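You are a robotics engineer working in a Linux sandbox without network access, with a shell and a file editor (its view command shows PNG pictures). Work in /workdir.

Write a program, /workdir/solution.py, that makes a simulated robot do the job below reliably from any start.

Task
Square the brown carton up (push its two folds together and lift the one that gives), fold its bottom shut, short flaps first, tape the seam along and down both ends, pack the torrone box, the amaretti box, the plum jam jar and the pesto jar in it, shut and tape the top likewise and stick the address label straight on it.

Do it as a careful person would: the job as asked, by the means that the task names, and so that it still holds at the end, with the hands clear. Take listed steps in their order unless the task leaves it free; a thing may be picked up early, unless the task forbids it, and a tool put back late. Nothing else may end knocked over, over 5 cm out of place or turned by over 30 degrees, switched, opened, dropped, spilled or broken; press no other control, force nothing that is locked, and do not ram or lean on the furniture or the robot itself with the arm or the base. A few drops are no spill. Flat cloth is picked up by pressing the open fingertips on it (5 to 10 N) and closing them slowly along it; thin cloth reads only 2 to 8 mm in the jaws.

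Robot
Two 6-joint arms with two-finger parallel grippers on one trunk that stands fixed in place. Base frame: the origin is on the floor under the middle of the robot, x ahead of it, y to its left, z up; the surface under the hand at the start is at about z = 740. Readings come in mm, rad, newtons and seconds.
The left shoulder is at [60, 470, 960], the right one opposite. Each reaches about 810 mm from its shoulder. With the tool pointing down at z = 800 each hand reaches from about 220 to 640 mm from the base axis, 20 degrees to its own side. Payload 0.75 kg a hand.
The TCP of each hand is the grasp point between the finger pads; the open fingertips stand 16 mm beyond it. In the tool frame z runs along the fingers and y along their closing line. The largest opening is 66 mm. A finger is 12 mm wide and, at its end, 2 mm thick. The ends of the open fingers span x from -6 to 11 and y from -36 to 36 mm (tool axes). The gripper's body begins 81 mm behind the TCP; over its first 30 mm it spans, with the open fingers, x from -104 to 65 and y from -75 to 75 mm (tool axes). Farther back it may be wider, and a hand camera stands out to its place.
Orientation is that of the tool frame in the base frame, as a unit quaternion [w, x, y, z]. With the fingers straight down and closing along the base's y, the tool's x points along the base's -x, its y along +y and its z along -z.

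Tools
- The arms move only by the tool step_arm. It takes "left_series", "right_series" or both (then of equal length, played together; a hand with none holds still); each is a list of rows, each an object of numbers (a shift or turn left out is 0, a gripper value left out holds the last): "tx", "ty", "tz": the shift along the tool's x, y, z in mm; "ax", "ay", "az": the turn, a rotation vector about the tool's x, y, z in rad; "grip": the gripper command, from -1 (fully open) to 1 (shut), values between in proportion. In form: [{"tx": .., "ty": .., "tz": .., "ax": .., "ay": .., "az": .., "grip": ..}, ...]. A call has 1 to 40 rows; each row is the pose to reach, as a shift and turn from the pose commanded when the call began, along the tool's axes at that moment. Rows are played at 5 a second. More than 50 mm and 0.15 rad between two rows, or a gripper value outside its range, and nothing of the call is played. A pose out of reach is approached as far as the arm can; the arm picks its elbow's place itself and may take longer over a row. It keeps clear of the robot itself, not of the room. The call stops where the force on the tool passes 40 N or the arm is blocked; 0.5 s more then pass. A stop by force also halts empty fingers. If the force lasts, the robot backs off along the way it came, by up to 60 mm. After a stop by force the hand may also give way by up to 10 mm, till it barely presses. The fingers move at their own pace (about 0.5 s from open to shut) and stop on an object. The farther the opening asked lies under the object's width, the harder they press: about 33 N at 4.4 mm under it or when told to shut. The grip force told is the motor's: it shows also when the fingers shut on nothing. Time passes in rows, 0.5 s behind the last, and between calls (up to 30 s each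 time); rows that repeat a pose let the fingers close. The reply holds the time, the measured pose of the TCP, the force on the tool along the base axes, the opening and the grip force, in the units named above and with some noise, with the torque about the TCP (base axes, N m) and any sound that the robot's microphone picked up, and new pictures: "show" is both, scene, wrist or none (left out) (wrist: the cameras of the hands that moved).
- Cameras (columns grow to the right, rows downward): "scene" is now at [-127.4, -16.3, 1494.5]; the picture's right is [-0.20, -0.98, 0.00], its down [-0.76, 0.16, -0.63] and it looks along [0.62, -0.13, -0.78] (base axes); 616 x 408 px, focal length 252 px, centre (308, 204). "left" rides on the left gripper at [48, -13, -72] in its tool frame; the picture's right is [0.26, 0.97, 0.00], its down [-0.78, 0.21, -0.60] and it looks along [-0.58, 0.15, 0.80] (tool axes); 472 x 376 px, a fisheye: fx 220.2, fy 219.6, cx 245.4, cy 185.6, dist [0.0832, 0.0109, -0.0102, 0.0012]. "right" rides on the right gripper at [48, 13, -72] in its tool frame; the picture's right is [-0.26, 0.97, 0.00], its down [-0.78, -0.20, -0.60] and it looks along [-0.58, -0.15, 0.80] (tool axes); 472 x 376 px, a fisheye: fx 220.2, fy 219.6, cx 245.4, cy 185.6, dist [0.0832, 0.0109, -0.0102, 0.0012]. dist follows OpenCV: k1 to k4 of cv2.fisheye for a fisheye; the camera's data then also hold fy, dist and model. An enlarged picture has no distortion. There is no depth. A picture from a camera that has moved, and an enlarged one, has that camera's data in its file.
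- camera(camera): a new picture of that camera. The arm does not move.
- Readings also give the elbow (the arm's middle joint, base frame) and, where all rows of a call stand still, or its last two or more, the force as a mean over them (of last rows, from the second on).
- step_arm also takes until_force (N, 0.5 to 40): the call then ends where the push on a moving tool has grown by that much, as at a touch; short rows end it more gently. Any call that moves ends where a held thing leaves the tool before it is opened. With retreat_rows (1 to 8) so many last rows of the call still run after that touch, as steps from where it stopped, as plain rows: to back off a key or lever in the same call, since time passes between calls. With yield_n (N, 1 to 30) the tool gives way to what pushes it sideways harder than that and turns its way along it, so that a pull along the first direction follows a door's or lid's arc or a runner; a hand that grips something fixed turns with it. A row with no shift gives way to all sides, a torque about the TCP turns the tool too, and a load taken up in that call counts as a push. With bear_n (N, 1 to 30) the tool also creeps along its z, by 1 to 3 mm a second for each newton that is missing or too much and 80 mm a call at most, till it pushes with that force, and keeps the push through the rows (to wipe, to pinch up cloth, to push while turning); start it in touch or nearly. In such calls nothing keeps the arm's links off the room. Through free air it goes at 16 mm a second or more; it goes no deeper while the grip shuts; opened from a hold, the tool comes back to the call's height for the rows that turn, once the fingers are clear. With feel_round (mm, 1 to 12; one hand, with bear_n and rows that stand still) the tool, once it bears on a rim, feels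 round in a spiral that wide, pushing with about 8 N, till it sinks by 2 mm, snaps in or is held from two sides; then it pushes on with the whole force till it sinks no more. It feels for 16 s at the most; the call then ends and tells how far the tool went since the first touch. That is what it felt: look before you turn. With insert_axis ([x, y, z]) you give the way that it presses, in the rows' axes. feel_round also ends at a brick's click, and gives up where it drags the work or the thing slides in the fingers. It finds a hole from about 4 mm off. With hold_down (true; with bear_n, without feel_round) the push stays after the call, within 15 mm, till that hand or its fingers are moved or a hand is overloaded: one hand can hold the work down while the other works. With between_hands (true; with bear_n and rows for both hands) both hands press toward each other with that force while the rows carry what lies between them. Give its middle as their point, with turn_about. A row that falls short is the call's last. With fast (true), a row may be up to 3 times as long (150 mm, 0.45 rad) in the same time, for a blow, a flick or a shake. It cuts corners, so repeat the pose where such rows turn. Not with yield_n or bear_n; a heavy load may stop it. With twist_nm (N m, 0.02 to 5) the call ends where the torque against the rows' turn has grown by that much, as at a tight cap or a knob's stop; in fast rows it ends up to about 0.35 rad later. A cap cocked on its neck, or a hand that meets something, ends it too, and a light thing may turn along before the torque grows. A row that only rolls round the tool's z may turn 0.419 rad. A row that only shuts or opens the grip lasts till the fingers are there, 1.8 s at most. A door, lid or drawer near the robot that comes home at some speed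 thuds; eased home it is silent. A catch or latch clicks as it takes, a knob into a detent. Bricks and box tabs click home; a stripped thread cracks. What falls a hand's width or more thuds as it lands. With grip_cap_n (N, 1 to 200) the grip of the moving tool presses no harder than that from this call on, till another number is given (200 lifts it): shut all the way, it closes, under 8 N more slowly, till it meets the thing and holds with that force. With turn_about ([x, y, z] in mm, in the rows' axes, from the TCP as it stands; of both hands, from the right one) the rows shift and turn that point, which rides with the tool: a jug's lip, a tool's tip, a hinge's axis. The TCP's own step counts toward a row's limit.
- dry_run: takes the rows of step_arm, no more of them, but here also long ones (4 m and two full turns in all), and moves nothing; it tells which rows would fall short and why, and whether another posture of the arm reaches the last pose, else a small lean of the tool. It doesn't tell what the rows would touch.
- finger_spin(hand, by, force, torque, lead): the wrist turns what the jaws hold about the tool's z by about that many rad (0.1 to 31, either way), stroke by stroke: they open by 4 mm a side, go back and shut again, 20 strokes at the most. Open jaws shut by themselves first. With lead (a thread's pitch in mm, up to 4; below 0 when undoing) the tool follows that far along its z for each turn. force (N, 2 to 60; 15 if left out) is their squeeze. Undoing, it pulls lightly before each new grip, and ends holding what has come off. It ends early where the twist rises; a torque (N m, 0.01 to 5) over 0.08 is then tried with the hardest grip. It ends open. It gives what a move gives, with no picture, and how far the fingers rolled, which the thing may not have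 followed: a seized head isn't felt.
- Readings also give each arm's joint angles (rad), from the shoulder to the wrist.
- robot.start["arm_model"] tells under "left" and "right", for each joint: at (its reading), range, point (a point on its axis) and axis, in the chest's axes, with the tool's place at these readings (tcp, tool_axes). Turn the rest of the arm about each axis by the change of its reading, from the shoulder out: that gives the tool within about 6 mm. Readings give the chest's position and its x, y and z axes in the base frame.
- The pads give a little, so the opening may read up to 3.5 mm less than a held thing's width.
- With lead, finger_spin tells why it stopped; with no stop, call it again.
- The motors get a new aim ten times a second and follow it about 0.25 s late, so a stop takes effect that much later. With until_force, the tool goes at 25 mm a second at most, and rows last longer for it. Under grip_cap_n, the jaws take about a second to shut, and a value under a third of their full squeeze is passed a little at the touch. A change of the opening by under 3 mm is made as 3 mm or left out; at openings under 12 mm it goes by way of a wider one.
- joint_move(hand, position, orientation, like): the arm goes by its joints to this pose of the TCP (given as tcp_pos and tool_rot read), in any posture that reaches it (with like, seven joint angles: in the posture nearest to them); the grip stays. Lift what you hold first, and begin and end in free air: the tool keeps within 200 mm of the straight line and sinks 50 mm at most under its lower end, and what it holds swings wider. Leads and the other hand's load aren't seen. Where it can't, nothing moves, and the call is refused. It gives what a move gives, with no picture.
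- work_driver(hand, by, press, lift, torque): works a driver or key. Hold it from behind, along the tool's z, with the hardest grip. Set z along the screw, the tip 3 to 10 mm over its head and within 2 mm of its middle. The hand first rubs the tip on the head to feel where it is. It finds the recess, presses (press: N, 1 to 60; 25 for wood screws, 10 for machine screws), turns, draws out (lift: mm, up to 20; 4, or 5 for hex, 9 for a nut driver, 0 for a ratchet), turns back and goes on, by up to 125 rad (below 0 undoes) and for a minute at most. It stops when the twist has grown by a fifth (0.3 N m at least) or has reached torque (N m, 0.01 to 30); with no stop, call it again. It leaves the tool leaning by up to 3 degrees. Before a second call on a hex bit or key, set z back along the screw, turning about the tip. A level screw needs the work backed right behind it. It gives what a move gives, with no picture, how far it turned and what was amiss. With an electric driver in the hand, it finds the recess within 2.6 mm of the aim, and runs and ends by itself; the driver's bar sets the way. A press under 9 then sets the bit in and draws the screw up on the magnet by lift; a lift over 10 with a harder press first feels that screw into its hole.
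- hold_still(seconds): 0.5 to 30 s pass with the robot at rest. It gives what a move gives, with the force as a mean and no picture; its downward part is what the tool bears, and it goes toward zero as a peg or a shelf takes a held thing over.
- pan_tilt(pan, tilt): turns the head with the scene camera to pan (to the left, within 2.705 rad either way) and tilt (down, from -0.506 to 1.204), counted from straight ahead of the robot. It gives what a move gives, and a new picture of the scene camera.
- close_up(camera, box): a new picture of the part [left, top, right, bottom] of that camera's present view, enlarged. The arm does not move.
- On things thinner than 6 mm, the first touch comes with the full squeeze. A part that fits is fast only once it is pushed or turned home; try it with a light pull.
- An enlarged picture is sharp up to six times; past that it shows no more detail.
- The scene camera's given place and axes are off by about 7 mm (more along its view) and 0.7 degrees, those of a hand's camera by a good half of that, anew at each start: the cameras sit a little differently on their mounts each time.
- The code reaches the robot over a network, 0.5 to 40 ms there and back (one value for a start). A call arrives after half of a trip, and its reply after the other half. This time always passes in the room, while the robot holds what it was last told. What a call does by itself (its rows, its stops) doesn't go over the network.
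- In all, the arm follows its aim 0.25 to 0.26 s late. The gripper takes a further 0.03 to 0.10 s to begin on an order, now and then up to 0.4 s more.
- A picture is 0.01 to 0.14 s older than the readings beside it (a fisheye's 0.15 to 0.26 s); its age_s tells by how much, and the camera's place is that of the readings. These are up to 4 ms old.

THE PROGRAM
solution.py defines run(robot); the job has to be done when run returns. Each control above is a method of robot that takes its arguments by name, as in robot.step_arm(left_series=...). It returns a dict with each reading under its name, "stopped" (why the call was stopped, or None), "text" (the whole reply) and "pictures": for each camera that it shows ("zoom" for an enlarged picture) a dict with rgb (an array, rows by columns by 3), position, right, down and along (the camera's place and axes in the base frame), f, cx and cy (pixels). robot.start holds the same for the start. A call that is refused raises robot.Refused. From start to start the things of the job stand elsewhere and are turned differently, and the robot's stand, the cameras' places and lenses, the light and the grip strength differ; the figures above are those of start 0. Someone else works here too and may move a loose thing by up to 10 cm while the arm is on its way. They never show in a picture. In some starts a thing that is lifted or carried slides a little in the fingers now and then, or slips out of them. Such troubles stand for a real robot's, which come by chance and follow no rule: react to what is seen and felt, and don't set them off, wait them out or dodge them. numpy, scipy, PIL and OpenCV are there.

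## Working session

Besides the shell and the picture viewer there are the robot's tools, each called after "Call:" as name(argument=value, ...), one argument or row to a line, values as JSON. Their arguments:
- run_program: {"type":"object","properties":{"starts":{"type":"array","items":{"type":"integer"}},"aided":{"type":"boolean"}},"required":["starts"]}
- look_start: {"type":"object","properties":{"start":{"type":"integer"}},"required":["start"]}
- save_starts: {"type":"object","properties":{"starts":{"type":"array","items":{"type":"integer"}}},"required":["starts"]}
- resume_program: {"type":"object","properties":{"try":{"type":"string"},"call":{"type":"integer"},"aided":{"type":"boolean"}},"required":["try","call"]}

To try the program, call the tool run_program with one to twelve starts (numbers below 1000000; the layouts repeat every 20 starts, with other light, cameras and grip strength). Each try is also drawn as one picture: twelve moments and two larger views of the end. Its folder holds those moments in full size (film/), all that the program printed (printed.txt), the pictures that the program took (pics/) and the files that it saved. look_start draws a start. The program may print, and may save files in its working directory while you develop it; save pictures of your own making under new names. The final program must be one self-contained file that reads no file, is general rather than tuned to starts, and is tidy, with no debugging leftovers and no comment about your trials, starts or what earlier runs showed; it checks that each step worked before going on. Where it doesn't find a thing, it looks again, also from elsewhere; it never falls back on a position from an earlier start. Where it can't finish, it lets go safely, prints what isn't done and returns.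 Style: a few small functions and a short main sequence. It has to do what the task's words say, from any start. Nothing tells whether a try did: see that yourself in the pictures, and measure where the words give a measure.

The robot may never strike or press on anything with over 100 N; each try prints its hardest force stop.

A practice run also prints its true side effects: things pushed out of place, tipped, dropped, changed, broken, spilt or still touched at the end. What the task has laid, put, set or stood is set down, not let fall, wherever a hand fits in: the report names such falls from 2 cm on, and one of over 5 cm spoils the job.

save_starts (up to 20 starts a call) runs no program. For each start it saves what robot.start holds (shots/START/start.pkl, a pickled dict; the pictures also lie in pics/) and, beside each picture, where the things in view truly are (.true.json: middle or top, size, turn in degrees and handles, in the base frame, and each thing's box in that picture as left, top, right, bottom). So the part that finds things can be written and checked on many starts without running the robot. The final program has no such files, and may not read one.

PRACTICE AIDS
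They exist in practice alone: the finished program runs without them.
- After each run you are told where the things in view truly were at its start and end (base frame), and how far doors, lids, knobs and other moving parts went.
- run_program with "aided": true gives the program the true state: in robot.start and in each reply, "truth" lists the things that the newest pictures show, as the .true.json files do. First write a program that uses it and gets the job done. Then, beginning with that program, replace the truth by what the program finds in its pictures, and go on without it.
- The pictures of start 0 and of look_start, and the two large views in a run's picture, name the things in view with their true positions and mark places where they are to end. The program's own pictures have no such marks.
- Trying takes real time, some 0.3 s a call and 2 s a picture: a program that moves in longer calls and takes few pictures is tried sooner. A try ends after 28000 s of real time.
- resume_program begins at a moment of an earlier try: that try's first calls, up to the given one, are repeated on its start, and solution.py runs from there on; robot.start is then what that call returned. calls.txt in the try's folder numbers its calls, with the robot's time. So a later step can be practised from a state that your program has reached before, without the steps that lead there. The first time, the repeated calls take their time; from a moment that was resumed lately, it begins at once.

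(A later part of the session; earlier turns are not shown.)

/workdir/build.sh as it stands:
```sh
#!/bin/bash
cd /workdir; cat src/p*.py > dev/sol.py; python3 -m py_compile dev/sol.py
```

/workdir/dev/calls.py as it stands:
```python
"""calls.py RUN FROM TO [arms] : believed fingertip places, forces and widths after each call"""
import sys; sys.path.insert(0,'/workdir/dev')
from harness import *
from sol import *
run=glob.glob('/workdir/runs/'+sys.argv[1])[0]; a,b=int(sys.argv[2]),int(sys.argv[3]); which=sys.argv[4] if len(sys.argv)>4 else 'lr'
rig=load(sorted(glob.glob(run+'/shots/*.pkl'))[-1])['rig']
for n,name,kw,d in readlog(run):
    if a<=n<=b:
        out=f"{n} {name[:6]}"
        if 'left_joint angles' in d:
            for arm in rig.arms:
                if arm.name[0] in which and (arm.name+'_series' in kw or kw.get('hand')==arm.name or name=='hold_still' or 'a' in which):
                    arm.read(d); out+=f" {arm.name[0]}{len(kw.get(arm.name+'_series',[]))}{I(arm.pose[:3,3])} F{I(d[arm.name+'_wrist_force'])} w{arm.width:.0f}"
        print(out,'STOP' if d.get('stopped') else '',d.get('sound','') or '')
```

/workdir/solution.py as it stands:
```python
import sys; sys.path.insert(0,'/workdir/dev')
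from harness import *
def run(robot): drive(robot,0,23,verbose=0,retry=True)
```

```bash
cd /workdir; cat src/p4.py
```

```text
# -------------------------------------------------------------------------------------------------------- things

LENGTH, WIDTH, CARD, FLAP = 230.0, 160.0, 3.5, 81.5
LONG_WALL, SHORT_WALL = 55.6, 52.0
NEAR, RIGHT, FAR, LEFT = range(4)
HUB, HANDLE = at(-104.5, 59.5), at(-182, 33.5, -6)
LABEL_HEIGHT = 75.0
Resting = namedtuple('Resting', 'roll pitch height')


class Thing:
    """Something on the table. Its state x begins with its place and its yaw.

    solid gives the room that it takes up, visible the parts to look for, screens those that may hide them.
    """
    spread = vec(30, 30, 15)
    stray, enough = 30, 0.4
    x, loose, dropped = None, (), False

    def first_guess(self):
        return np.zeros(3)

    def pose_of(self, x):
        return spot(*x[:3])

    @property
    def pose(self):
        return self.pose_of(self.x)

    @property
    def fallen(self):
        return self.x is not None and any(self.x[3:] > 0.5)

    def put(self, pose):
        self.x = np.r_[pose[:2, 3], yaw_of(pose), self.x[3:]]

    @property
    def rough_style(self):
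        return self.style

    def trials(self, x, turns):
        return [[turn] for turn in turns]

    def visible(self, x):
        return self.solid(x)

    def sharpest(self, x):
        """The shape and the style by which it is measured."""
        return self.visible, self.style

    def screens(self, x):
        return []

    def likely(self, picture, places):
        return np.full(len(places), True)

    def merit(self, x, picture):
        return 0

    def shows_enough(self, x, picture, share):
        return share >= self.enough


class Box(Thing):
    spread = vec(1, 1, 2)
    stray, enough = 65, 0.45
    turns = span(-90, 80, 10)
    region = (205, 700), (-220, 560)
    squeeze, opening, mass = 10, 66, 0.1
    grasp_height, grasp_turns = 17, (0, 180)

    def __init__(self, name, colour, size):
        self.name, self.colour, self.size = name, colour, vec(*size)

    def solid(self, x):
        length, width, height = self.size
        return [block(spot(*x[:3]), (-length / 2, length / 2), (-width / 2, width / 2), (0, height))]

    @property
    def style(self):
        return Style(is_warm) if self.colour is is_orange else Style(off_table, is_table)

    @property
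    def rough_style(self):
        return Style(self.colour)

    @property
    def thickness(self):
        return self.size[1]

    def grasps(self, for_work):
        return [at(z=self.grasp_height) @ rz(turn) @ ry(lean) @ DOWN
                for lean in ([0] if for_work else [0, 25, -25]) for turn in self.grasp_turns]

    def top_colours(self, picture, places, height):
        points = np.c_[places, np.full(len(places), TABLE + height)]
        return picture.colours(points[:, None] + grid((-12, 0, 12), (-12, 0, 12), [0]))

    def likely(self, picture, places):
        return self.colour(self.top_colours(picture, places, self.size[2])).mean(1) > 0.3


class Jar(Box):
    """x goes on with its tilt: 0 standing, 90 fallen over with its lid toward its yaw."""
    rough_style = Style(is_jar)
    squeeze, mass = 15, 0.15
    grasp_height, grasp_turns = 20, span(0, 330, 30)

    def __init__(self, name, tint):
        super().__init__(name, is_metal, (54, 54, 60))
        self.tint = tint

    def first_guess(self):
        return np.zeros(4)

    @property
    def spread(self):
        return vec(2, 2, 4 if self.fallen else 1e-3, 1e-3)

    def pose_of(self, x):
        return spot(*x[:3]) @ (at(z=26) @ ry(90) @ at(z=-30) if x[3] > 45 else at())

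    def trials(self, x, turns):
        if self.dropped:
            return [(0, 0), *grid(span(0, 345, 15), [90])]
        return grid(turns, [90]) if self.fallen else [(0, 0)]

    def solid(self, x):
        return [disc(self.pose_of(x), 27, (0, 60))]

    def visible(self, x):
        return [disc(self.pose_of(x), 23.5, (4, 60))]

    def lid(self, x):
        return [disc(self.pose_of(x), 24, (59.5, 60))]

    def sharpest(self, x):
        return super().sharpest(x) if x[3] > 45 else (self.lid, Style(is_lid, anything))

    def grasps(self, for_work):
        if self.fallen and not for_work:
            return [at(z=22) @ rz(roll) @ ry(-lean) @ rz(turn) @ DOWN @ at(z=3)
                    for roll, lean, turn in product((0, 25, -25), (45, 55, 35, 90), (0, 180))]
        return super().grasps(for_work)

    def likely(self, picture, places):
        if self.dropped or self.fallen:
            return is_jar(self.top_colours(picture, places, 30)).mean(1) > 0.3
        return super().likely(picture, places)

    def merit(self, x, picture):
        return 2 * self.contrast(x, picture) - (0.3 if x[3] > 45 else 2 * self.mottling(x, picture))

    def shows_enough(self, x, picture, share):
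        if x[3] > 45:
            return share >= self.enough and self.contrast(x, picture) > 0.04
        return share - self.mottling(x, picture) >= self.enough

    def contrast(self, x, picture):
        """How plainly the filling differs from the lid in the way of its tint: greener, or less green."""
        points = apply(self.pose_of(x), grid(span(-20, 20, 5), span(-20, 20, 5), span(5, 60, 5)))
        filling, lid = (first_hit(picture.eye, points, [disc(self.pose_of(x), 22, z)]) for z in ((4, 33), (47, 60)))
        green = np.nan_to_num(greenness(picture.colours(points[None])[0]))
        filling, lid = (green[part].sum() / (part.sum() + 10) for part in (filling < lid, lid < filling))
        return self.tint * (filling - lid)

    def mottling(self, x, picture):
        """How uneven the picture is where the top of the lid should be."""
        points = apply(self.pose_of(x), grid(span(-14, 14, 2), span(-14, 14, 2), [60]))
        shades = np.log(np.nan_to_num(picture.colours(points[None])[0]) + 6)
        return np.abs(shades - np.median(shades, 0)).mean()


class Label(Thing):
    """The label on its feeder; its x axis runs along it, away from the end that stands over the feeder's edge."""
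    name, style = 'label', Style(is_white)
    turns = span(-50, 50, 10)
    region = (400, 720), (-100, 350)
    enough = 0.7
    opening, thickness = 10, 0

    def solid(self, x):
        """The feeder, and a wide berth round the sticky end."""
        return [block(spot(*x[:3]), (-33, 87), (-62, 62), (0, LABEL_HEIGHT)),
                block(spot(*x[:3]), (-69, -33), (-50, 50), (LABEL_HEIGHT - 12, LABEL_HEIGHT + 12))]

    def visible(self, x):
        return [block(spot(*x[:3]), (-57, 57), (-38, 38), (LABEL_HEIGHT, LABEL_HEIGHT + 0.2))]


class Leaflet(Thing):
    """The sheet that leans at the back of the table; its place is the middle of its foot."""
    name, style = 'leaflet', Style(is_lid, is_table, 10)
    turns = span(-15, 15, 5)
    region = (480, 840), (-480, 120)
    enough = 0.15

    def solid(self, x):
        return [block(spot(*x[:3]) @ ry(27), (0, 100), (-210, 210), (0, 297))]

    def visible(self, x):
        return [block(spot(*x[:3]) @ ry(27), (0, 2), (-210, 210), (0, 120))]


class Gun(Thing):
    """Its place is that of its hub; x goes on with the number of the way in which it rests, 0 unless it has fallen.

    Its own frame lies in the roller, with x from the handle to the roller and z away from the plate.
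    size is that of its roll.
    """
    name, style = 'tape gun', Style(is_red, None, 5, 20)
    spread = vec(30, 30, 15, 1e-3)
    turns = span(-50, 70, 6)
    region = (240, 740), (-880, -120)
    restings = [Resting(0, 0, 29), Resting(180, 4, 29), Resting(-90, 21.2, 54.5), Resting(-90, -48.3, 54.5)]
    size, squeeze, mass = vec(109, 109, 53), 200, 0.3

    def first_guess(self):
        return np.zeros(4)

    def resting(self, x):
        return self.restings[round(x[3])]

    @property
    def on_edge(self):
        """Whether it stands on the rim of its roll, with the plate to its right."""
        return self.resting(self.x).roll == -90

    @property
    def thickness(self):
        return self.size[2] if self.on_edge else 22

    @property
    def opening(self):
        return 66 if self.fallen else 45

    def trials(self, x, turns):
        return grid(span(-180, 174, 6), range(len(self.restings))) if self.dropped else grid(turns, [x[3]])

    def frame(self, x):
        roll, pitch, height = self.resting(x)
        return spot(*x[:3]) @ at(z=height) @ ry(-pitch) @ rx(roll) @ inv(HUB)

    def grasps(self, for_work):
        """It is taken by its handle, or across its roll where it stands on edge."""
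        frame = inv(self.pose) @ self.frame(self.x)
        points = [(0, -2, 80)] if self.on_edge else [apply(frame, (x, HANDLE[1, 3], 0)) + (0, 0, -6)
                                                     for x in ((-210, -240) if self.fallen else (-182, -225))]
        hands = (at(*point) @ ry(lean) @ rz(turn) @ DOWN
                 for lean, point, turn in product((0, -25, 25), points, (0, 180)))
        parts = self.dull_parts(frame) + self.red_parts(frame)
        return [hand for hand in hands if gaps(apply(hand, hand_points(66)), parts).min() > 3]

    def solid(self, x):
        return self.dull_parts(self.frame(x)) + self.red_parts(self.frame(x), (-1, 1))

    def visible(self, x):
        return self.red_parts(self.frame(x), {0: [1], 180: [-1]}.get(self.resting(x).roll, [-1, 1]))

    def screens(self, x):
        return self.dull_parts(self.frame(x))

    def likely(self, picture, places):
        return off_table(picture.colours(np.c_[places, np.full(len(places), TABLE + 42)][None])[0])

    def merit(self, x, picture):
        """How well the red and the orange in the picture agree with where the gun would show them."""
        frame = self.frame(x)
        points = apply(frame, (-150, 45, 0)) + grid(span(-200, 200, 7), span(-200, 200, 7), [0])
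        dull, colours = self.dull_parts(frame), picture.colours(points[None])[0]
        red, tape, plate = (first_hit(picture.eye, points, parts)
                            for parts in (self.red_parts(frame, (-1, 1)), dull[:2], dull[2:]))
        red, tape = red < np.minimum(tape, plate), tape < np.minimum(red, plate)
        return (2 * np.sum(red & is_red(colours)) / (np.sum(red | is_red(colours)) + 20)
                + np.sum(tape & is_orange(colours)) / (np.sum(tape) + 20))

    def shows_enough(self, x, picture, share):
        """The hub alone does not tell which way the gun points."""
        handle = apply(self.frame(x), grid(span(-295, -175, 5), [HANDLE[1, 3]], [0]))
        return share >= self.enough and is_red(picture.colours(handle[None])).sum() > 4

    @staticmethod
    def red_parts(frame, sides=(1,)):
        return [*(disc(frame @ HUB, 37, side * vec(24, 24.5)) for side in sides),
                block(frame, (-295, -166), (23, 44), (-18, 18))]

    @staticmethod
    def dull_parts(frame):
        return [disc(frame @ HUB, 54.5, (-23.5, 23.5)), disc(frame, 12, (-25, 25)),
                block(frame, (-70, 0), (-5, 45), (-29, -25)), block(frame, (-180, -70), (10, 76), (-29, -25))]


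class Carton(Thing):
    """x goes on with the angle of its walls and those of its four upper flaps, counted inward from straight up.

    Lying, its place is the middle of the wall underneath; standing, it is its own middle, with y along the seam.
    loose names the flaps that have been bent since they were last seen, strips counts the runs of tape on top.
    """
    name = 'carton'
    turns = span(-48, 48, 6)
    region = (260, 560), (-380, 80)
    enough = 0.45
    stance, strips = 'flat', 0

    def first_guess(self):
        return vec(0, 0, 0, 2, 0, 0, 0, 0)

    @property
    def style(self):
        return Style(is_card, is_table, 8, 4) if self.stance in ('flat', 'lying') else Style(is_lit_card, None, 8, 4)

    @property
    def spread(self):
        walls, flaps = {'flat': (1e-3, 1e-3), 'lying': (5, 1e-3)}.get(self.stance, (0.7, 3))
        return vec(30, 30, 15, walls, *[flaps] * 4)

    def trials(self, x, turns):
        return grid(turns, span(6, 86, 10) if self.stance == 'lying' else [x[3]],
                    *([x[4 + wall], *[-60, 0, 50] * (wall in self.loose)] for wall in range(4)))

    def with_flaps_read(self, x, picture, hidden_by):
        """x with each loose flap at the angle at which its free edges show best, apart from those of other parts."""
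        def score(angle):
            flap = self.solid(np.r_[x[:4 + wall], angle, x[5 + wall:]])[3 * wall + 1]
            edges = outline([flap], picture.eye, 6, hidden_by + others)
            apart = norm(unit(edges.points - picture.eye)[:, None] - taken, axis=2).min(1) > 0.007
            edges = Edges(*(values[apart & (edges.local[:, 2] > 8 - FLAP / 2)] for values in edges))
            strengths = colour_steps(picture, edges, 3, Style(is_lit_card, anything))[1] if len(edges.points) else []
            return np.minimum(strengths, 20).sum() / (len(strengths) + 10) + 2 * (abs(angle - self.x[4 + wall]) < 10)

        x = x.copy()
        for wall in self.loose:
            others = [part for number, part in enumerate(self.solid(x)) if number != 3 * wall + 1]
            taken = unit(outline(others, picture.eye, 3, hidden_by).points - picture.eye)
            x[4 + wall] = max(span(-80, 92 if wall in (NEAR, FAR) else 120, 4), key=score)
        return x

    def middle(self, x):
        if self.stance in ('flat', 'lying'):
            return spot(*x[:3]) @ at(z=CARD) @ rx(-x[3]) @ at(y=-WIDTH / 2) @ rx(x[3]) @ ry(-90)
        return spot(*x[:3]) @ at(z=LONG_WALL + (FLAP if self.stance == 'inverted' else CARD / 2))

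    def walls(self, x):
        """For each wall its half length and height, and its frame: x along it, y inward, z up."""
        side = apply(rz(x[3]), (0, -WIDTH / 2, 0))
        corners = [vec(0, end * LENGTH / 2, 0) + way * side for end, way in ((1, -1), (-1, -1), (-1, 1), (1, 1))]
        return [(norm(b - a) / 2, height, self.middle(x) @ at(*(a + b) / 2) @ rz(np.degrees(
            np.arctan2(*(b - a)[1::-1]))) @ at(y=-CARD / 2))
            for (a, b), height in zip(pairwise(corners + corners[:1]), [LONG_WALL, SHORT_WALL] * 2)]

    def solid(self, x):
        parts, card = [], (-CARD / 2, CARD / 2)
        for (length, height, frame), angle in zip(self.walls(x), x[4:]):
            below = 90 if self.stance == 'upright' else 0
            parts += [block(frame, (-length - 1.5, length + 1.5), card, (-height, height))]
            parts += [block(hinge, (1.5 - length, length - 1.5), card, (0, FLAP)) for hinge in (
                frame @ at(z=height) @ rx(-angle), frame @ ry(180) @ at(z=height) @ rx(-below))]
        return parts
```

```bash
cd /workdir; python3 dev/calls.py 115_start285 214 236 l | cut -c1-220; ls runs | tail -5; cat runs/115_start285/printed.txt | head -40 | cut -c1-220
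```

```text
214 joint_ l0[465 130 836] F[-2 -0 2] w66  
215 joint_ l0[498 129 831] F[1 -0 2] w66  
216 hold_s l0[498 129 831] F[1 -0 2] w66  
217 camera  
218 step_a l3[497 129 792] F[1 -0 3] w66  
219 hold_s l0[497 129 792] F[1 -1 3] w66  
220 camera  
221 step_a l3[499 127 778] F[-20 13 26] w63  
222 step_a l2[498 128 779] F[-7 4 7] w64 STOP 
223 step_a l1[498 127 779] F[-4 3 6] w64  
224 step_a l9[502 146 902] F[1 -1 -4] w66  
225 step_a  
226 step_a  
227 joint_ l0[392 478 1019] F[6 -2 1] w66  
228 joint_  
229 close_  
230 step_a l1[390 478 1019] F[6 -0 2] w33  
231 joint_ l0[497 127 852] F[-10 7 0] w33  
232 hold_s l0[498 126 851] F[-10 7 -0] w33  
233 camera  
234 step_a l2[498 131 788] F[-0 -0 2] w33  
235 step_a l1[497 132 787] F[6 -6 -3] w33  
236 step_a l1[499 130 793] F[0 1 -4] w33  
115_start283
115_start284
115_start285
115_start286
115_start287
```

```bash
cd /workdir; cat src/p9.py
```

```text
# ------------------------------------------------------------------------------------------------ tape and label

UPRIGHT_GUN = axes((0, 0, -1), (0, -1, 0), (-1, 0, 0))
DROOP, HANG = 44, 68
LABEL_PLACE = at(40)


def lid_of(carton):
    """The middle of the shut carton's upper face."""
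    return carton.middle(carton.x) @ at(z=LONG_WALL + CARD / 2)


def gun_in_hand(droop):
    return inv(rx(180)) @ ry(droop) @ inv(HANDLE)


def rolled(lid, y, z, lean):
    """The gun with its roller at this point over the seam, and its handle leaning ahead."""
    return lid @ at(0, y, z) @ rx(-lean) @ UPRIGHT_GUN


def tape_stroke(lid):
    """The gun's poses, leg by leg. The roller hops over the carton's edges, on which it would catch."""
    end = LENGTH / 2 + CARD
    legs = {'come': [(-end - 70, 30, -55), (-end - 35, -46, -62)],
            'up': [(-end + 3, -48, -62), (-end + 3, -28, -70), (-end + 3, -4, -70)],
            'onto': [(-end - 16, -2, -68), (-end - 12, 22, -45), (-end + 11, 26, -3)],
            'half': [(-end + 11, 3, -3), (-15, 3, 0)],
            'along': [(-15, 3, 0), (end - 13, 3, 5)],
            'over': [(end - 6, 24, 25), (end + 18, 20, 50), (end + 22, -6, 66)],
            'down': [(end - 3, -6, 66), (end - 3, -52, 66)],
            'cut': [(end + 2, -52, 40)],
            'leave': [(end + 45, -45, 40), (end + 45, 50, 30)],
            'back': [(end - 30, 60, 10), (-end - 70, 60, -20)]}
    return {name: [rolled(lid, *point) for point in leg] for name, leg in legs.items()}


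def holding_flaps(lid, z):
    return lid @ at(0, 80, z) @ rx(-38) @ rz(-90) @ DOWN


def holding_side(lid, z):
    return lid @ at(60, 65, z) @ ry(38) @ rx(-34) @ DOWN


def gun_rise(gun, first, last):
    """The way of the hand while the gun tips over its nose: upright till the gun droops enough, then tipping too."""
    nose, grip = at(10, 0, -29), inv(gun.in_hand)
    point, droop = at(*grip[:3, 3]), np.degrees(np.arcsin(gun.in_hand[2, 0]))
    return [gun.frame(gun.x) @ at(-4 * max(0, angle - droop)) @ nose @ ry(angle) @ inv(nose)
            @ point @ ry(max(0, droop - angle)) @ inv(point) @ grip for angle in span(first, last, 8)]


def gun_swing(gun, yaw):
    """The way of the hand that turns the hanging gun round, from its yaw on the table to that at the carton."""
    grip = inv(gun.in_hand)
    return [at(z=25) @ gun_rise(gun, HANG, HANG)[0]] + [
        at(445, -560, TABLE + 225) @ rz(gun.x[2] + share * (yaw + 180 - gun.x[2])) @ ry(HANG + 12 * share)
        @ at(*-grip[:3, 3]) @ grip for share in span(0.2, 1, 0.2)]


def load_gun(rig, in_hand):
    rig.gun.in_hand, rig.right.mass = in_hand, rig.gun.mass
    rig.right.load = surface_points(Gun.red_parts(in_hand) + Gun.dull_parts(in_hand), 55)


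def gun_pickup(rig, x):
    """The way of the hand that takes the gun up from this place and turns it round."""
    gun = Gun()
    gun.x, gun.in_hand = x, gun_in_hand(DROOP)
    rise = gun_rise(gun, 0, HANG)
    return [HOVER @ rise[0], *rise, *gun_swing(gun, yaw_of(rig.taping_place))]


def take_gun(rig, onward):
    """Tips the gun up in a loose grip, then grips hard and lifts it hanging, so that its weight cannot turn it."""
    arm, gun = rig.right, rig.gun
    rig.find(gun)
    gun.in_hand = gun_in_hand(DROOP)
    take(rig, arm, gun, gun_pickup(rig, gun.x) + onward()[arm])
    rig.grip([arm], 0, 9)
    rig.play({arm: gun_rise(gun, 8, DROOP)}, speed=60, touch=True)
    rig.grip([arm], 0)
    rig.play({arm: gun_rise(gun, DROOP, HANG)}, speed=60, turn=20, touch=True)
    load_gun(rig, gun.in_hand)
    rig.play({arm: gun_swing(gun, rig.carton.x[2]) + onward()[arm][:1]}, speed=110, turn=30)


def measure_gun(rig):
    """Finds how the gun sits in the hand."""
    arm, gun = rig.right, rig.gun

    def nudged(in_hand, x):
        return in_hand @ HANDLE @ at(*x[:3]) @ turned(*x[3:]) @ inv(HANDLE)

    def fitted(in_hand):
        for _ in range(2):
            hidden_by = arm.parts()[:-3] + Gun.dull_parts(arm.pose @ in_hand)
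            x, share = fit(lambda x: Gun.red_parts(arm.pose @ nudged(in_hand, x)), np.zeros(6), vec(4, 1, 4, 1, 5, 2),
                           pictures, gun.style, hidden_by, (10, 6, 3, 2))
            in_hand = nudged(in_hand, x)
        return share, in_hand

    check(arm.holds, 'the tape gun slipped out')
    pictures = [rig.hand_view(arm), rig.zoom(corners(Gun.red_parts(arm.pose @ gun.in_hand)), 40)]
    share, in_hand = max(map(fitted, [gun.in_hand, *map(gun_in_hand, span(26, 62, 9))]), key=lambda option: option[0])
    check(share > 0.45, 'the tape gun is not as it should be in the hand')
    load_gun(rig, in_hand)


def clear_gun(rig):
    """Takes the gun from anywhere at the carton up and back to its right end."""
    arm, in_hand, lid = rig.right, rig.gun.in_hand, lid_of(rig.carton)
    drawn = arm.pose @ in_hand @ at(-35)
    y = apply(inv(lid) @ drawn, (0, 0, 0))[1]
    way = [drawn, rolled(lid, np.clip(y, -190, 165), 50, np.clip(y / 5, -30, 30)), *tape_stroke(lid)['back'][-1:]]
    rig.play({arm: [pose @ inv(in_hand) for pose in way]}, speed=90)


def lay_gun_down(rig):
    arm, gun = rig.right, rig.gun
    swing = gun_swing(gun, rig.carton.x[2])
    nearest = np.argmin([norm(difference(arm.pose, pose)[1]) for pose in swing])
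    rig.play({arm: swing[nearest::-1]}, speed=110, turn=30)
    rig.play({arm: gun_rise(gun, HANG, 0) + [at(z=-2) @ gun_rise(gun, 0, 0)[0]]}, speed=50, turn=20, touch=True)
    release(rig, arm, gun.opening)
    rig.play({arm: [HOVER @ arm.aim]}, speed=110)
    rig.rest(arm)


def tape_contrast(rig, picture, lid):
    """How much the middle differs in colour from the sides, down both ends and along the lid; 0 where it is hidden."""
    ends = [lid @ rz(turn) @ at(y=LENGTH / 2 + CARD) @ rx(-90) for turn in (0, 180)]
    stations = [end @ at(y=depth) for end in ends for depth in (16, 38)] + [lid @ at(y=y) for y in span(-100, 100, 25)]
    patch = grid((-15, -11, -7, 7, 11, 15, -50, -43, -36, 36, 43, 50), span(-6, 6, 3), [1])
    points = np.concatenate([apply(station, patch) for station in stations])
    colours = np.log(picture.colours(points[None])[0] + 6)
    colours[first_hit(picture.eye, points, rig.left.parts() + rig.right.parts()) < 1] = np.nan
    middle, sides = colours.reshape(len(stations), 2, -1, 3).mean(2).swapaxes(0, 1)
    facing = [apply(inv(station), picture.eye)[2] > 20 for station in stations]
    return np.nan_to_num(np.abs(middle - sides).max(1)) * facing


def check_tape(rig):
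    """Looks from the head and from the right hand whether the seam is shut, and taped along and down both ends.

    At the rim of a patch of glare, tape and card look alike; so one plain spot on the lid does not count.
    """
    carton, arm = rig.carton, rig.right
    rig.find(carton)
    lid, picture = lid_of(carton), rig.zoom(corners(carton.solid(carton.x)), 30)
    brightness = picture.colours(apply(lid, grid(span(-70, 70, 2), span(-80, 80, 10), [0]))[None]).sum(-1)
    check(np.mean(brightness < 0.4 * np.median(brightness)) < 0.025, 'the flaps have sprung open')
    contrast = tape_contrast(rig, picture, lid)
    rig.travel({arm: [lid @ at(-30, -205, 60) @ rz(-20) @ rx(54) @ SIDEWAYS]})
    plain = np.maximum(contrast, tape_contrast(rig, rig.hand_view(arm), lid)) < 0.035
    rig.rest(arm)
    check(plain[:4].sum() + plain[4:].sum() // 2 < carton.strips, 'a stretch of the tape is missing')


def tape_seam(rig):
    """Runs the gun up the right end, along the seam and down the left end, while the left hand holds the carton."""
    carton, left, right = rig.carton, rig.left, rig.right

    def stroke(*legs):
        poses = tape_stroke(lid_of(carton))
        return {right: [pose @ inv(rig.gun.in_hand) for leg in legs or poses for pose in poses[leg]]}

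    def roll(inward, lag, *legs):
        """Presses on till the roller lags so far behind its aim, wherever the card turns out to be, and rolls."""
        way, inward = stroke(*legs)[right], lid[:3, :3] @ inward
        rig.play({right: way[:1]}, speed=30, turn=20, touch=True)
        missing = lag - inward @ ((right.aim - right.pose) @ rig.gun.in_hand)[:3, 3]
        deeper = at(*inward * np.clip(missing, 0, 10))
        rig.play({right: [deeper @ way[0]]}, speed=30, touch=True)
        rig.play({right: [deeper @ pose for pose in way[1:]]}, speed=30, turn=20, touch=True)

    insist(rig, park_gun)
    carton.loose = [NEAR, FAR]
    shift_carton(rig, rig.taping_place)
    take_gun(rig, stroke)
    measure_gun(rig)
    rig.grip([left], 66)
    rig.travel({left: [holding_flaps(lid_of(carton), z) for z in (95, -16)]})
    check(rig.find(carton) < 15, 'the carton was moved')
    rig.reach({left: [holding_flaps(lid_of(carton), 70)]})
    rig.play({left: [holding_flaps(lid_of(carton), -16)]}, speed=50, touch=True)
    carton.x[4:] = 90
    rig.find(carton)
    check(min(carton.x[4:]) > 82, 'the flaps are not shut')
    lid = lid_of(carton)
    rig.reach(stroke('come'))
    roll((0, 1, 0), 17, 'up')
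    rig.reach(stroke('onto'), speed=50, turn=25)
    measure_gun(rig)
    roll((0, 0, -1), 14, 'half')
    rig.play({left: [holding_flaps(lid, 35)]})
    rig.grip([left], 0)
    rig.reach({left: [holding_side(lid, 25)]})
    rig.play({left: [holding_side(lid, -36)]}, speed=50, touch=True)
    roll((0, 0, -1), 14, 'along')
    rig.reach(stroke('over'), speed=50, turn=25)
    measure_gun(rig)
    rig.play({left: [lid @ at(y=12) @ inv(lid) @ left.aim]}, speed=50, touch=True)
    roll((0, -1, 0), 17, 'down', 'cut')
    rig.play(stroke('leave'), speed=90)
    rig.play({left: [holding_side(lid, 25), at(40, 120, 90) @ holding_side(lid, 25)]})
    rig.rest(left)
    rig.play(stroke('back'), speed=110)
    measure_gun(rig)
    lay_gun_down(rig)
    carton.strips += 1
    check_tape(rig)


def pinching(pose, pitch):
    """A hand that points along the pose's x axis, this much downward, with one finger above the other."""
    return pose @ ry(pitch) @ axes((0, -1, 0), (0, 0, -1), (1, 0, 0))


def take_label(rig):
    arm, label = rig.left, rig.label

    def way(*points):
        return [pinching(label.pose @ at(x - 41, 0, LABEL_HEIGHT + z), 12) for x, z in points]

    rig.find(label)
    before = label.pose
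    rig.grip([arm], 24)
    rig.travel({arm: way((-32, 110), (-30, 0), (0, 0), (0, 25), (-30, 160))})
    check(rig.look_near(label, label.x, arm) and near_enough(label.pose, before, 15, 10), 'the label was moved')
    rig.reach({arm: way((-30, 0))})
    rig.reach({arm: way((0, 0))}, speed=50)
    rig.grip([arm], 0)
    arm.held, arm.way = label, way((0, 0), (0, 25), (-30, 160))
    rig.play({arm: arm.way[1:]}, speed=60)


def on_feeder(rig):
    points = surface_points(rig.label.visible(rig.label.x), 6)
    return is_white(rig.zoom(points, 40).colours(points[None])).mean() > 0.3


def on_label(carton, y, z):
    """An open hand that presses on the label's place with both fingertips."""
    return lid_of(carton) @ LABEL_PLACE @ at(0, y, z) @ rx(15) @ SIDEWAYS


def stick_label(rig):
    """Lays the label on a long flap from its free end on, and holds that end down while the fingers let go."""
    carton, left, right = rig.carton, rig.left, rig.right

    def laying(*points):
        return [pinching(lid_of(carton) @ LABEL_PLACE @ at(0, y, z) @ rz(-90), pitch) for y, z, pitch in points]

    shift_carton(rig, rig.taping_place, 30)
    take_label(rig)
    rig.grip([right], 36)
    rig.travel({left: laying((25, 110, 20), (41, 5, 28), (120, 80, 28)),
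                right: [on_label(carton, -150, 110), on_label(carton, -45, -6)]})
    check(not on_feeder(rig), 'the label stayed on its feeder')
    rig.find(carton)
    rig.reach({left: laying((25, 75, 20))})
    rig.reach({left: laying((30, 45, 24))}, speed=30)
    rig.reach({left: laying((41, 6, 28))}, speed=30)
    rig.reach({right: [on_label(carton, -40, 20)]})
    rig.play({right: [on_label(carton, -40, -10)]}, speed=40, touch=True)
    release(rig, left, rig.label.opening)
    rig.play({left: laying((41, 9, 28), (85, 12, 28))}, speed=30)
    rig.play({left: laying((160, 80, 28))})
    rig.play({right: [on_label(carton, -40, 30), on_label(carton, -100, 120)]})


def press_label(rig):
    carton, arm = rig.carton, rig.right
    rig.rest()
    shift_carton(rig, rig.taping_place, 30)
    rig.grip([arm], 36)
    rig.travel({arm: [on_label(carton, y, z) for y, z in ((-100, 110), (-45, -6), (48, -6))]})
    check(rig.find(carton) < 15, 'the carton was moved')
    for y in span(-40, 48, 22):
        rig.play({arm: [on_label(carton, y, 12), on_label(carton, y, -7), on_label(carton, y, 12)]},
                 speed=50, touch=True)
    rig.play({arm: [on_label(carton, 48, 40), on_label(carton, -100, 120)]})
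    rig.rest(arm)
    check_label(rig)


def check_label(rig):
    def label(x):
        return [block(lid_of(rig.carton) @ LABEL_PLACE @ at(*x[:2]) @ rz(x[2]), (-38, 38), (-57, 57), (0, 0.2))]

    rig.find(rig.carton)
    x = np.zeros(3)
    x, share = fit(label, x, Thing.spread, [rig.zoom(corners(label(x)), 50)], Style(is_white, is_lit_card), [])
    check(share > 0.3 and abs(x[2]) < 6, 'the label does not lie straight on the carton')


def put_gun_back(rig):
    gun, home = rig.gun, rig.gun_home
    if gaps(surface_points(gun.solid(home)), rig.carton.solid(rig.carton.x)).min() < 40:
        shift_carton(rig, rig.packing_place)
    rig.find(gun)
    if not near_enough(gun.pose, gun.pose_of(home), 20, 10):
        move_to(rig, rig.right, gun, (home + (0, 0, turn, 0) for turn in (0, 8, -8)))
    check(near_enough(gun.pose, gun.pose_of(home), 25, 15), 'the tape gun is not back in its place')
    rig.rest()


# ---------------------------------------------------------------------------------------------------------- the job

def empty_hand(rig, arm):
    if arm.holds and arm.held is rig.gun and arm.mass:
        if gaps(apply(arm.pose, arm.load), rig.carton.solid(rig.carton.x)).min() < 70:
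            clear_gun(rig)
        lay_gun_down(rig)
    elif arm.holds:
        if arm.held is rig.label:
            rig.travel({arm: arm.way[::-1]})
        put_back(rig, arm)
    else:
        if arm.held:
            arm.held.dropped = True
        if arm.held is rig.gun:
            rig.gun.put(arm.pose)
        release(rig, arm, min(66, arm.width + 8))


def back_off(rig):
    """Sets down what the hands still hold, and takes them clear of the work."""
    for arm in rig.arms:
        with suppress(Trouble):
            empty_hand(rig, arm)
            ways = ([at(z=height) @ arm.pose @ at(z=-back) for height in (0, up)]
                    for up, back in ((90, 40), (40, 40), (0, 30), (30, 0)))
            rig.play({arm: next((way for way in ways if arm.follow(way, arm.q) is not None), [arm.pose])}, speed=90)
    for arm in rig.arms:
        with suppress(Trouble):
            if not arm.held:
                rig.rest(arm)


def insist(rig, step, *arguments, tries=5):
    """Does the step; after a trouble backs off and tries again."""
    for left in reversed(range(tries)):
        try:
            check(not any(arm.held for arm in rig.arms), 'a hand cannot set down what it holds')
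            return step(rig, *arguments)
        except Trouble:
            back_off(rig)
            if not left:
                raise


def job(rig):
    """The steps in their order. In the carton the low boxes go to the ends, where the short flaps dip in."""
    torrone, amaretti, plum, pesto = rig.goods
    return [('calibrate the arms and cameras', survey),
            ('find the things', find_things),
            ('make room to work', make_room),
            ('slide the flat carton clear', slide_flat),
            ('square the carton up', square_up),
            ('stand it on its head', stand_on_head),
            ('fold the short bottom flaps', fold_short_flaps),
            ('fold the long bottom flaps', fold_long_flaps),
            ('tape the bottom', tape_seam),
            ('turn the carton upright', turn_upright),
            ('spread the long top flaps', spread_long_flaps),
            ('spread the short top flaps', spread_short_flaps),
            ('pack the torrone box', pack, torrone, at(0, -46, 7)),
            ('push it to the right end', push_to_end, rig.right, torrone),
            ('pack the amaretti box', pack, amaretti, at(0, 46, 7)),
            ('push it to the left end', push_to_end, rig.left, amaretti),
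            ('pack the plum jam jar', pack, plum, at(38, -3, 3.5)),
            ('pack the pesto jar', pack, pesto, at(-38, -3, 3.5)),
            ('fold the short top flaps', fold_short_flaps),
            ('fold the long top flaps', fold_long_flaps),
            ('tape the top', tape_seam),
            ('stick the label on', stick_label),
            ('press it down', press_label),
            ('put the tape gun back', put_gun_back)]


def run(robot):
    rig = Rig(robot)
    steps = job(rig)
    for done, (_, step, *arguments) in enumerate(steps):
        try:
            insist(rig, step, *arguments)
        except Trouble as trouble:
            print(f'Stopped, as {trouble}. Not done: ' + '; '.join(name for name, *_ in steps[done:]) + '.')
            return
    print('The carton is packed, taped and labelled.')
```

```bash
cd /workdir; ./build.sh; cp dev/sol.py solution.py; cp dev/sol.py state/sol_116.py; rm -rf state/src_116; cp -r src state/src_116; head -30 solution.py
```

```text
"""Makes up a carton, packs it, tapes it shut and labels it.

Lengths are in mm and angles in degrees, except joint angles (rad). Poses are 4 x 4 matrices; the pose of a hand
is that of the point between its fingertips.
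"""
import re
from collections import namedtuple
from contextlib import suppress
from functools import cache, cached_property, partial
from itertools import islice, pairwise, product

import cv2
import numpy as np
from numpy.linalg import inv, norm
from scipy.spatial.transform import Rotation

TABLE = 740.0


class Trouble(Exception):
    """A step did not come out as it should."""


def check(ok, what):
    if not ok:
        raise Trouble(what)


# ------------------------------------------------------------------------------------------------------ geometry
```

Call:
run_program(
  starts=[288,289,290,291,292,293,294,295,296,297,298,299],
)

```text
start 288: the program ran to its end; ended at 1255 s after 911 calls; force stops 0; side effects: none; picture: runs/116_start288/film.png
truly, at the start (base frame, mm): brown carton middle [345.0, -170.0, 742.0], turned -90.0 degrees; torrone box middle [272.0, 0.0, 755.0], turned -12.0 degrees; brown carton inside top [295.0, -170.0, 823.0], turned -90.0 degrees; amaretti box middle [393.0, 40.0, 758.0], turned -89.0 degrees; plum jam jar middle [376.0, 163.0, 770.0], turned -15.0 degrees; pesto jar middle [238.0, 108.0, 770.0], turned -164.0 degrees; address label middle [505.0, 40.0, 815.0], turned -90.0 degrees; label feeder middle [531.0, 40.0, 777.0], turned -90.0 degrees; brown carton left wall middle [345.0, -135.0, 748.0], turned to 2.0 degrees (shut 90.0, open 0.0); brown carton left bottom flap middle [253.0, -135.0, 748.0], turned to 0.0 degrees (shut 90.0, open 0.0); brown carton front bottom flap middle [249.0, -170.0, 742.0], turned to 0.0 degrees (shut 90.0, open 0.0); brown carton left top flap middle [437.0, -135.0, 748.0], turned to 0.0 degrees (shut 90.0, open 0.0); brown carton front top flap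 middle [441.0, -170.0, 742.0], turned to 0.0 degrees (shut 90.0, open 0.0); brown carton back wall middle [345.0, -330.0, 751.0], turned to 178.0 degrees (shut 90.0, open 0.0); brown carton back bottom flap middle [249.0, -330.0, 751.0], turned to 0.0 degrees (shut 90.0, open 0.0); brown carton back top flap middle [441.0, -330.0, 751.0], turned to 0.0 degrees (shut 90.0, open 0.0)
truly, at the end (base frame, mm): brown carton middle [401.0, -147.0, 797.0], turned -57.0 degrees; address label middle [371.0, -176.0, 855.0], turned -147.0 degrees; red tape gun middle [374.0, -546.0, 769.0], turned 8.0 degrees; brown carton right top flap middle [375.0, -259.0, 847.0], turned to 92.3 degrees (shut 90.0, open 0.0); brown carton right wall middle [398.0, -293.0, 797.0], turned to 87.6 degrees (shut 90.0, open 0.0); brown carton back top flap middle [302.0, -220.0, 853.0], turned to 90.2 degrees (shut 90.0, open 0.0); brown carton front top flap middle [367.0, -170.0, 853.0], turned to 90.3 degrees (shut 90.0, open 0.0); brown carton back wall middle [268.0, -242.0, 797.0], turned to 92.4 degrees (shut 90.0, open 0.0); brown carton left top flap middle [294.0, -130.0, 849.0], turned to 90.0 degrees (shut 90.0, open 0.0)
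truly, parts that move: brown carton left wall turns from 90 (shut) to 0 (open) degrees: 2 at the start, 2 to 135 on the way, 87.6 at the end; brown carton left bottom flap turns from 90 (shut) to 0 (open) degrees: 0 at the start, 0 to 165.1 on the way, 89.7 at the end; brown carton front bottom flap turns from 90 (shut) to 0 (open) degrees: 0 at the start, 0 to 90.5 on the way, 90 at the end; brown carton left top flap turns from 90 (shut) to 0 (open) degrees: 0 at the start, -108.9 to 143.9 on the way, 90 at the end; brown carton front top flap turns from 90 (shut) to 0 (open) degrees: 0 at the start, -103.9 to 90.3 on the way, 90.3 at the end; brown carton back wall turns from 90 (shut) to 0 (open) degrees: 178 at the start, 45 to 178 on the way, 92.4 at the end; brown carton back bottom flap turns from 90 (shut) to 0 (open) degrees: 0 at the start, 0 to 90.6 on the way, 90 at the end; brown carton back top flap turns from 90 (shut) to 0 (open) degrees: 0 at the start, -103.5 to 90.4 on the way, 90.2 at the end
The carton is packed, taped and labelled.

start 289: the program ran to its end; ended at 1245 s after 867 calls; force stops 0; side effects: none; picture: runs/116_start289/film.png
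truly, at the start (base frame, mm): brown carton middle [459.0, -55.0, 742.0], turned -91.0 degrees; torrone box middle [362.0, 163.0, 755.0], turned -100.0 degrees; brown carton inside top [409.0, -54.0, 823.0], turned -91.0 degrees; amaretti box middle [469.0, 149.0, 758.0], turned -90.0 degrees; plum jam jar middle [280.0, 98.0, 770.0], turned 72.0 degrees; pesto jar middle [277.0, 253.0, 770.0], turned -102.0 degrees; address label middle [601.0, 145.0, 815.0], turned -63.0 degrees; brown carton front bottom flap middle [362.0, -54.0, 742.0], turned to 0.0 degrees (shut 90.0, open 0.0); brown carton back bottom flap middle [360.0, -213.0, 751.0], turned to 0.0 degrees (shut 90.0, open 0.0); brown carton left bottom flap middle [367.0, -19.0, 748.0], turned to 0.0 degrees (shut 90.0, open 0.0); brown carton back wall middle [456.0, -215.0, 751.0], turned to 178.0 degrees (shut 90.0, open 0.0); brown carton left wall middle [459.0, -20.0, 748.0], turned to 2.0 degrees (shut 90.0, open 0.0); brown carton front top flap middle [555.0, -57.0, 742.0], turned to 0.0 degrees (shut 90.0, open 0.0); brown carton left top flap middle [552.0, -22.0, 748.0], turned to 0.0 degrees (shut 90.0, open 0.0); brown carton back top flap middle [552.0, -217.0, 751.0], turned to 0.0 degrees (shut 90.0, open 0.0); label feeder middle [624.0, 157.0, 777.0], turned -63.0 degrees
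truly, at the end (base frame, mm): brown carton middle [408.0, -154.0, 797.0], turned -57.0 degrees; address label middle [379.0, -181.0, 855.0], turned -147.0 degrees; red tape gun middle [445.0, -488.0, 769.0], turned 31.0 degrees; brown carton right top flap middle [381.0, -265.0, 848.0], turned to 92.2 degrees (shut 90.0, open 0.0); brown carton right wall middle [404.0, -298.0, 797.0], turned to 88.6 degrees (shut 90.0, open 0.0); brown carton back top flap middle [307.0, -224.0, 853.0], turned to 90.2 degrees (shut 90.0, open 0.0); brown carton front top flap middle [374.0, -176.0, 853.0], turned to 90.3 degrees (shut 90.0, open 0.0); brown carton back wall middle [273.0, -246.0, 797.0], turned to 91.4 degrees (shut 90.0, open 0.0); brown carton left top flap middle [300.0, -136.0, 849.0], turned to 90.0 degrees (shut 90.0, open 0.0)
truly, parts that move: brown carton front bottom flap turns from 90 (shut) to 0 (open) degrees: 0 at the start, -0.3 to 90.7 on the way, 90 at the end; brown carton back bottom flap turns from 90 (shut) to 0 (open) degrees: 0 at the start, -0.1 to 90.7 on the way, 90 at the end; brown carton left bottom flap turns from 90 (shut) to 0 (open) degrees: 0 at the start, 0 to 164.4 on the way, 89.7 at the end; brown carton back wall turns from 90 (shut) to 0 (open) degrees: 178 at the start, 45 to 178 on the way, 91.4 at the end; brown carton left wall turns from 90 (shut) to 0 (open) degrees: 2 at the start, 2 to 135 on the way, 88.6 at the end; brown carton front top flap turns from 90 (shut) to 0 (open) degrees: 0 at the start, -105 to 90.4 on the way, 90.3 at the end; brown carton left top flap turns from 90 (shut) to 0 (open) degrees: 0 at the start, -108 to 143.6 on the way, 90 at the end; brown carton back top flap turns from 90 (shut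) to 0 (open) degrees: 0 at the start, -103.5 to 90.4 on the way, 90.2 at the end
The carton is packed, taped and labelled.

start 290: the program ran to its end; ended at 1247 s after 901 calls; force stops 0; side effects: none; picture: runs/116_start290/film.png
truly, at the start (base frame, mm): brown carton middle [345.0, -155.0, 742.0], turned -71.0 degrees; torrone box middle [410.0, 77.0, 755.0], turned -87.0 degrees; brown carton inside top [298.0, -171.0, 823.0], turned -71.0 degrees; amaretti box middle [430.0, 256.0, 758.0], turned 142.0 degrees; plum jam jar middle [287.0, 43.0, 770.0], turned -85.0 degrees; pesto jar middle [267.0, 129.0, 770.0], turned -108.0 degrees; address label middle [580.0, 117.0, 815.0], turned -76.0 degrees; brown carton left wall middle [334.0, -122.0, 748.0], turned to 2.0 degrees (shut 90.0, open 0.0); brown carton back wall middle [396.0, -306.0, 751.0], turned to 178.0 degrees (shut 90.0, open 0.0); brown carton front top flap middle [436.0, -124.0, 742.0], turned to 0.0 degrees (shut 90.0, open 0.0); brown carton left top flap middle [421.0, -92.0, 748.0], turned to 0.0 degrees (shut 90.0, open 0.0); brown carton front bottom flap middle [253.0, -185.0, 742.0], turned to 0.0 degrees (shut 90.0, open 0.0); brown carton left bottom flap middle [246.0, -151.0, 748.0], turned to 0.0 degrees (shut 90.0, open 0.0); brown carton back top flap middle [487.0, -276.0, 751.0], turned to 0.0 degrees (shut 90.0, open 0.0); brown carton back bottom flap middle [304.0, -337.0, 751.0], turned to 0.0 degrees (shut 90.0, open 0.0); red tape gun middle [459.0, -511.0, 769.0], turned 16.0 degrees
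truly, at the end (base frame, mm): brown carton middle [408.0, -150.0, 797.0], turned -58.0 degrees; address label middle [376.0, -179.0, 855.0], turned -148.0 degrees; brown carton right top flap middle [380.0, -262.0, 848.0], turned to 92.1 degrees (shut 90.0, open 0.0); red tape gun middle [463.0, -510.0, 769.0], turned 15.0 degrees; brown carton right wall middle [403.0, -296.0, 797.0], turned to 87.7 degrees (shut 90.0, open 0.0); brown carton back top flap middle [308.0, -222.0, 853.0], turned to 90.2 degrees (shut 90.0, open 0.0); brown carton front top flap middle [374.0, -172.0, 853.0], turned to 90.3 degrees (shut 90.0, open 0.0); brown carton back wall middle [273.0, -243.0, 797.0], turned to 92.3 degrees (shut 90.0, open 0.0); brown carton left top flap middle [301.0, -132.0, 849.0], turned to 90.0 degrees (shut 90.0, open 0.0)
truly, parts that move: brown carton left wall turns from 90 (shut) to 0 (open) degrees: 2 at the start, 2 to 135 on the way, 87.7 at the end; brown carton back wall turns from 90 (shut) to 0 (open) degrees: 178 at the start, 45 to 178 on the way, 92.3 at the end; brown carton front top flap turns from 90 (shut) to 0 (open) degrees: 0 at the start, -104.9 to 90.3 on the way, 90.3 at the end; brown carton left top flap turns from 90 (shut) to 0 (open) degrees: 0 at the start, -107.4 to 143.4 on the way, 90 at the end; brown carton front bottom flap turns from 90 (shut) to 0 (open) degrees: 0 at the start, 0 to 90.5 on the way, 90 at the end; brown carton left bottom flap turns from 90 (shut) to 0 (open) degrees: 0 at the start, 0 to 161.3 on the way, 89.7 at the end; brown carton back top flap turns from 90 (shut) to 0 (open) degrees: 0 at the start, -104 to 90.4 on the way, 90.2 at the end; brown carton back bottom flap turns from 90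 (shut) to 0 (open) degrees: 0 at the start, 0 to 90.6 on the way, 90 at the end
The carton is packed, taped and labelled.

start 291: the program ran to its end; ended at 1243 s after 869 calls; force stops 0; side effects: none; picture: runs/116_start291/film.png
truly, at the start (base frame, mm): brown carton middle [328.0, -267.0, 742.0], turned -74.0 degrees; torrone box middle [367.0, -11.0, 755.0], turned -99.0 degrees; brown carton inside top [280.0, -280.0, 823.0], turned -74.0 degrees; amaretti box middle [261.0, 157.0, 758.0], turned 171.0 degrees; plum jam jar middle [226.0, -59.0, 770.0], turned -86.0 degrees; pesto jar middle [222.0, 56.0, 770.0], turned -177.0 degrees; address label middle [500.0, 86.0, 815.0], turned -103.0 degrees; brown carton left wall middle [318.0, -233.0, 748.0], turned to 2.0 degrees (shut 90.0, open 0.0); brown carton back wall middle [372.0, -420.0, 751.0], turned to 178.0 degrees (shut 90.0, open 0.0); brown carton front top flap middle [421.0, -240.0, 742.0], turned to 0.0 degrees (shut 90.0, open 0.0); brown carton left top flap middle [407.0, -208.0, 748.0], turned to 0.0 degrees (shut 90.0, open 0.0); brown carton back top flap middle [464.0, -394.0, 751.0], turned to 0.0 degrees (shut 90.0, open 0.0); brown carton front bottom flap middle [235.0, -293.0, 742.0], turned to 0.0 degrees (shut 90.0, open 0.0); brown carton left bottom flap middle [229.0, -258.0, 748.0], turned to 0.0 degrees (shut 90.0, open 0.0); brown carton back bottom flap middle [279.0, -447.0, 751.0], turned to 0.0 degrees (shut 90.0, open 0.0); label feeder middle [526.0, 80.0, 777.0], turned -103.0 degrees
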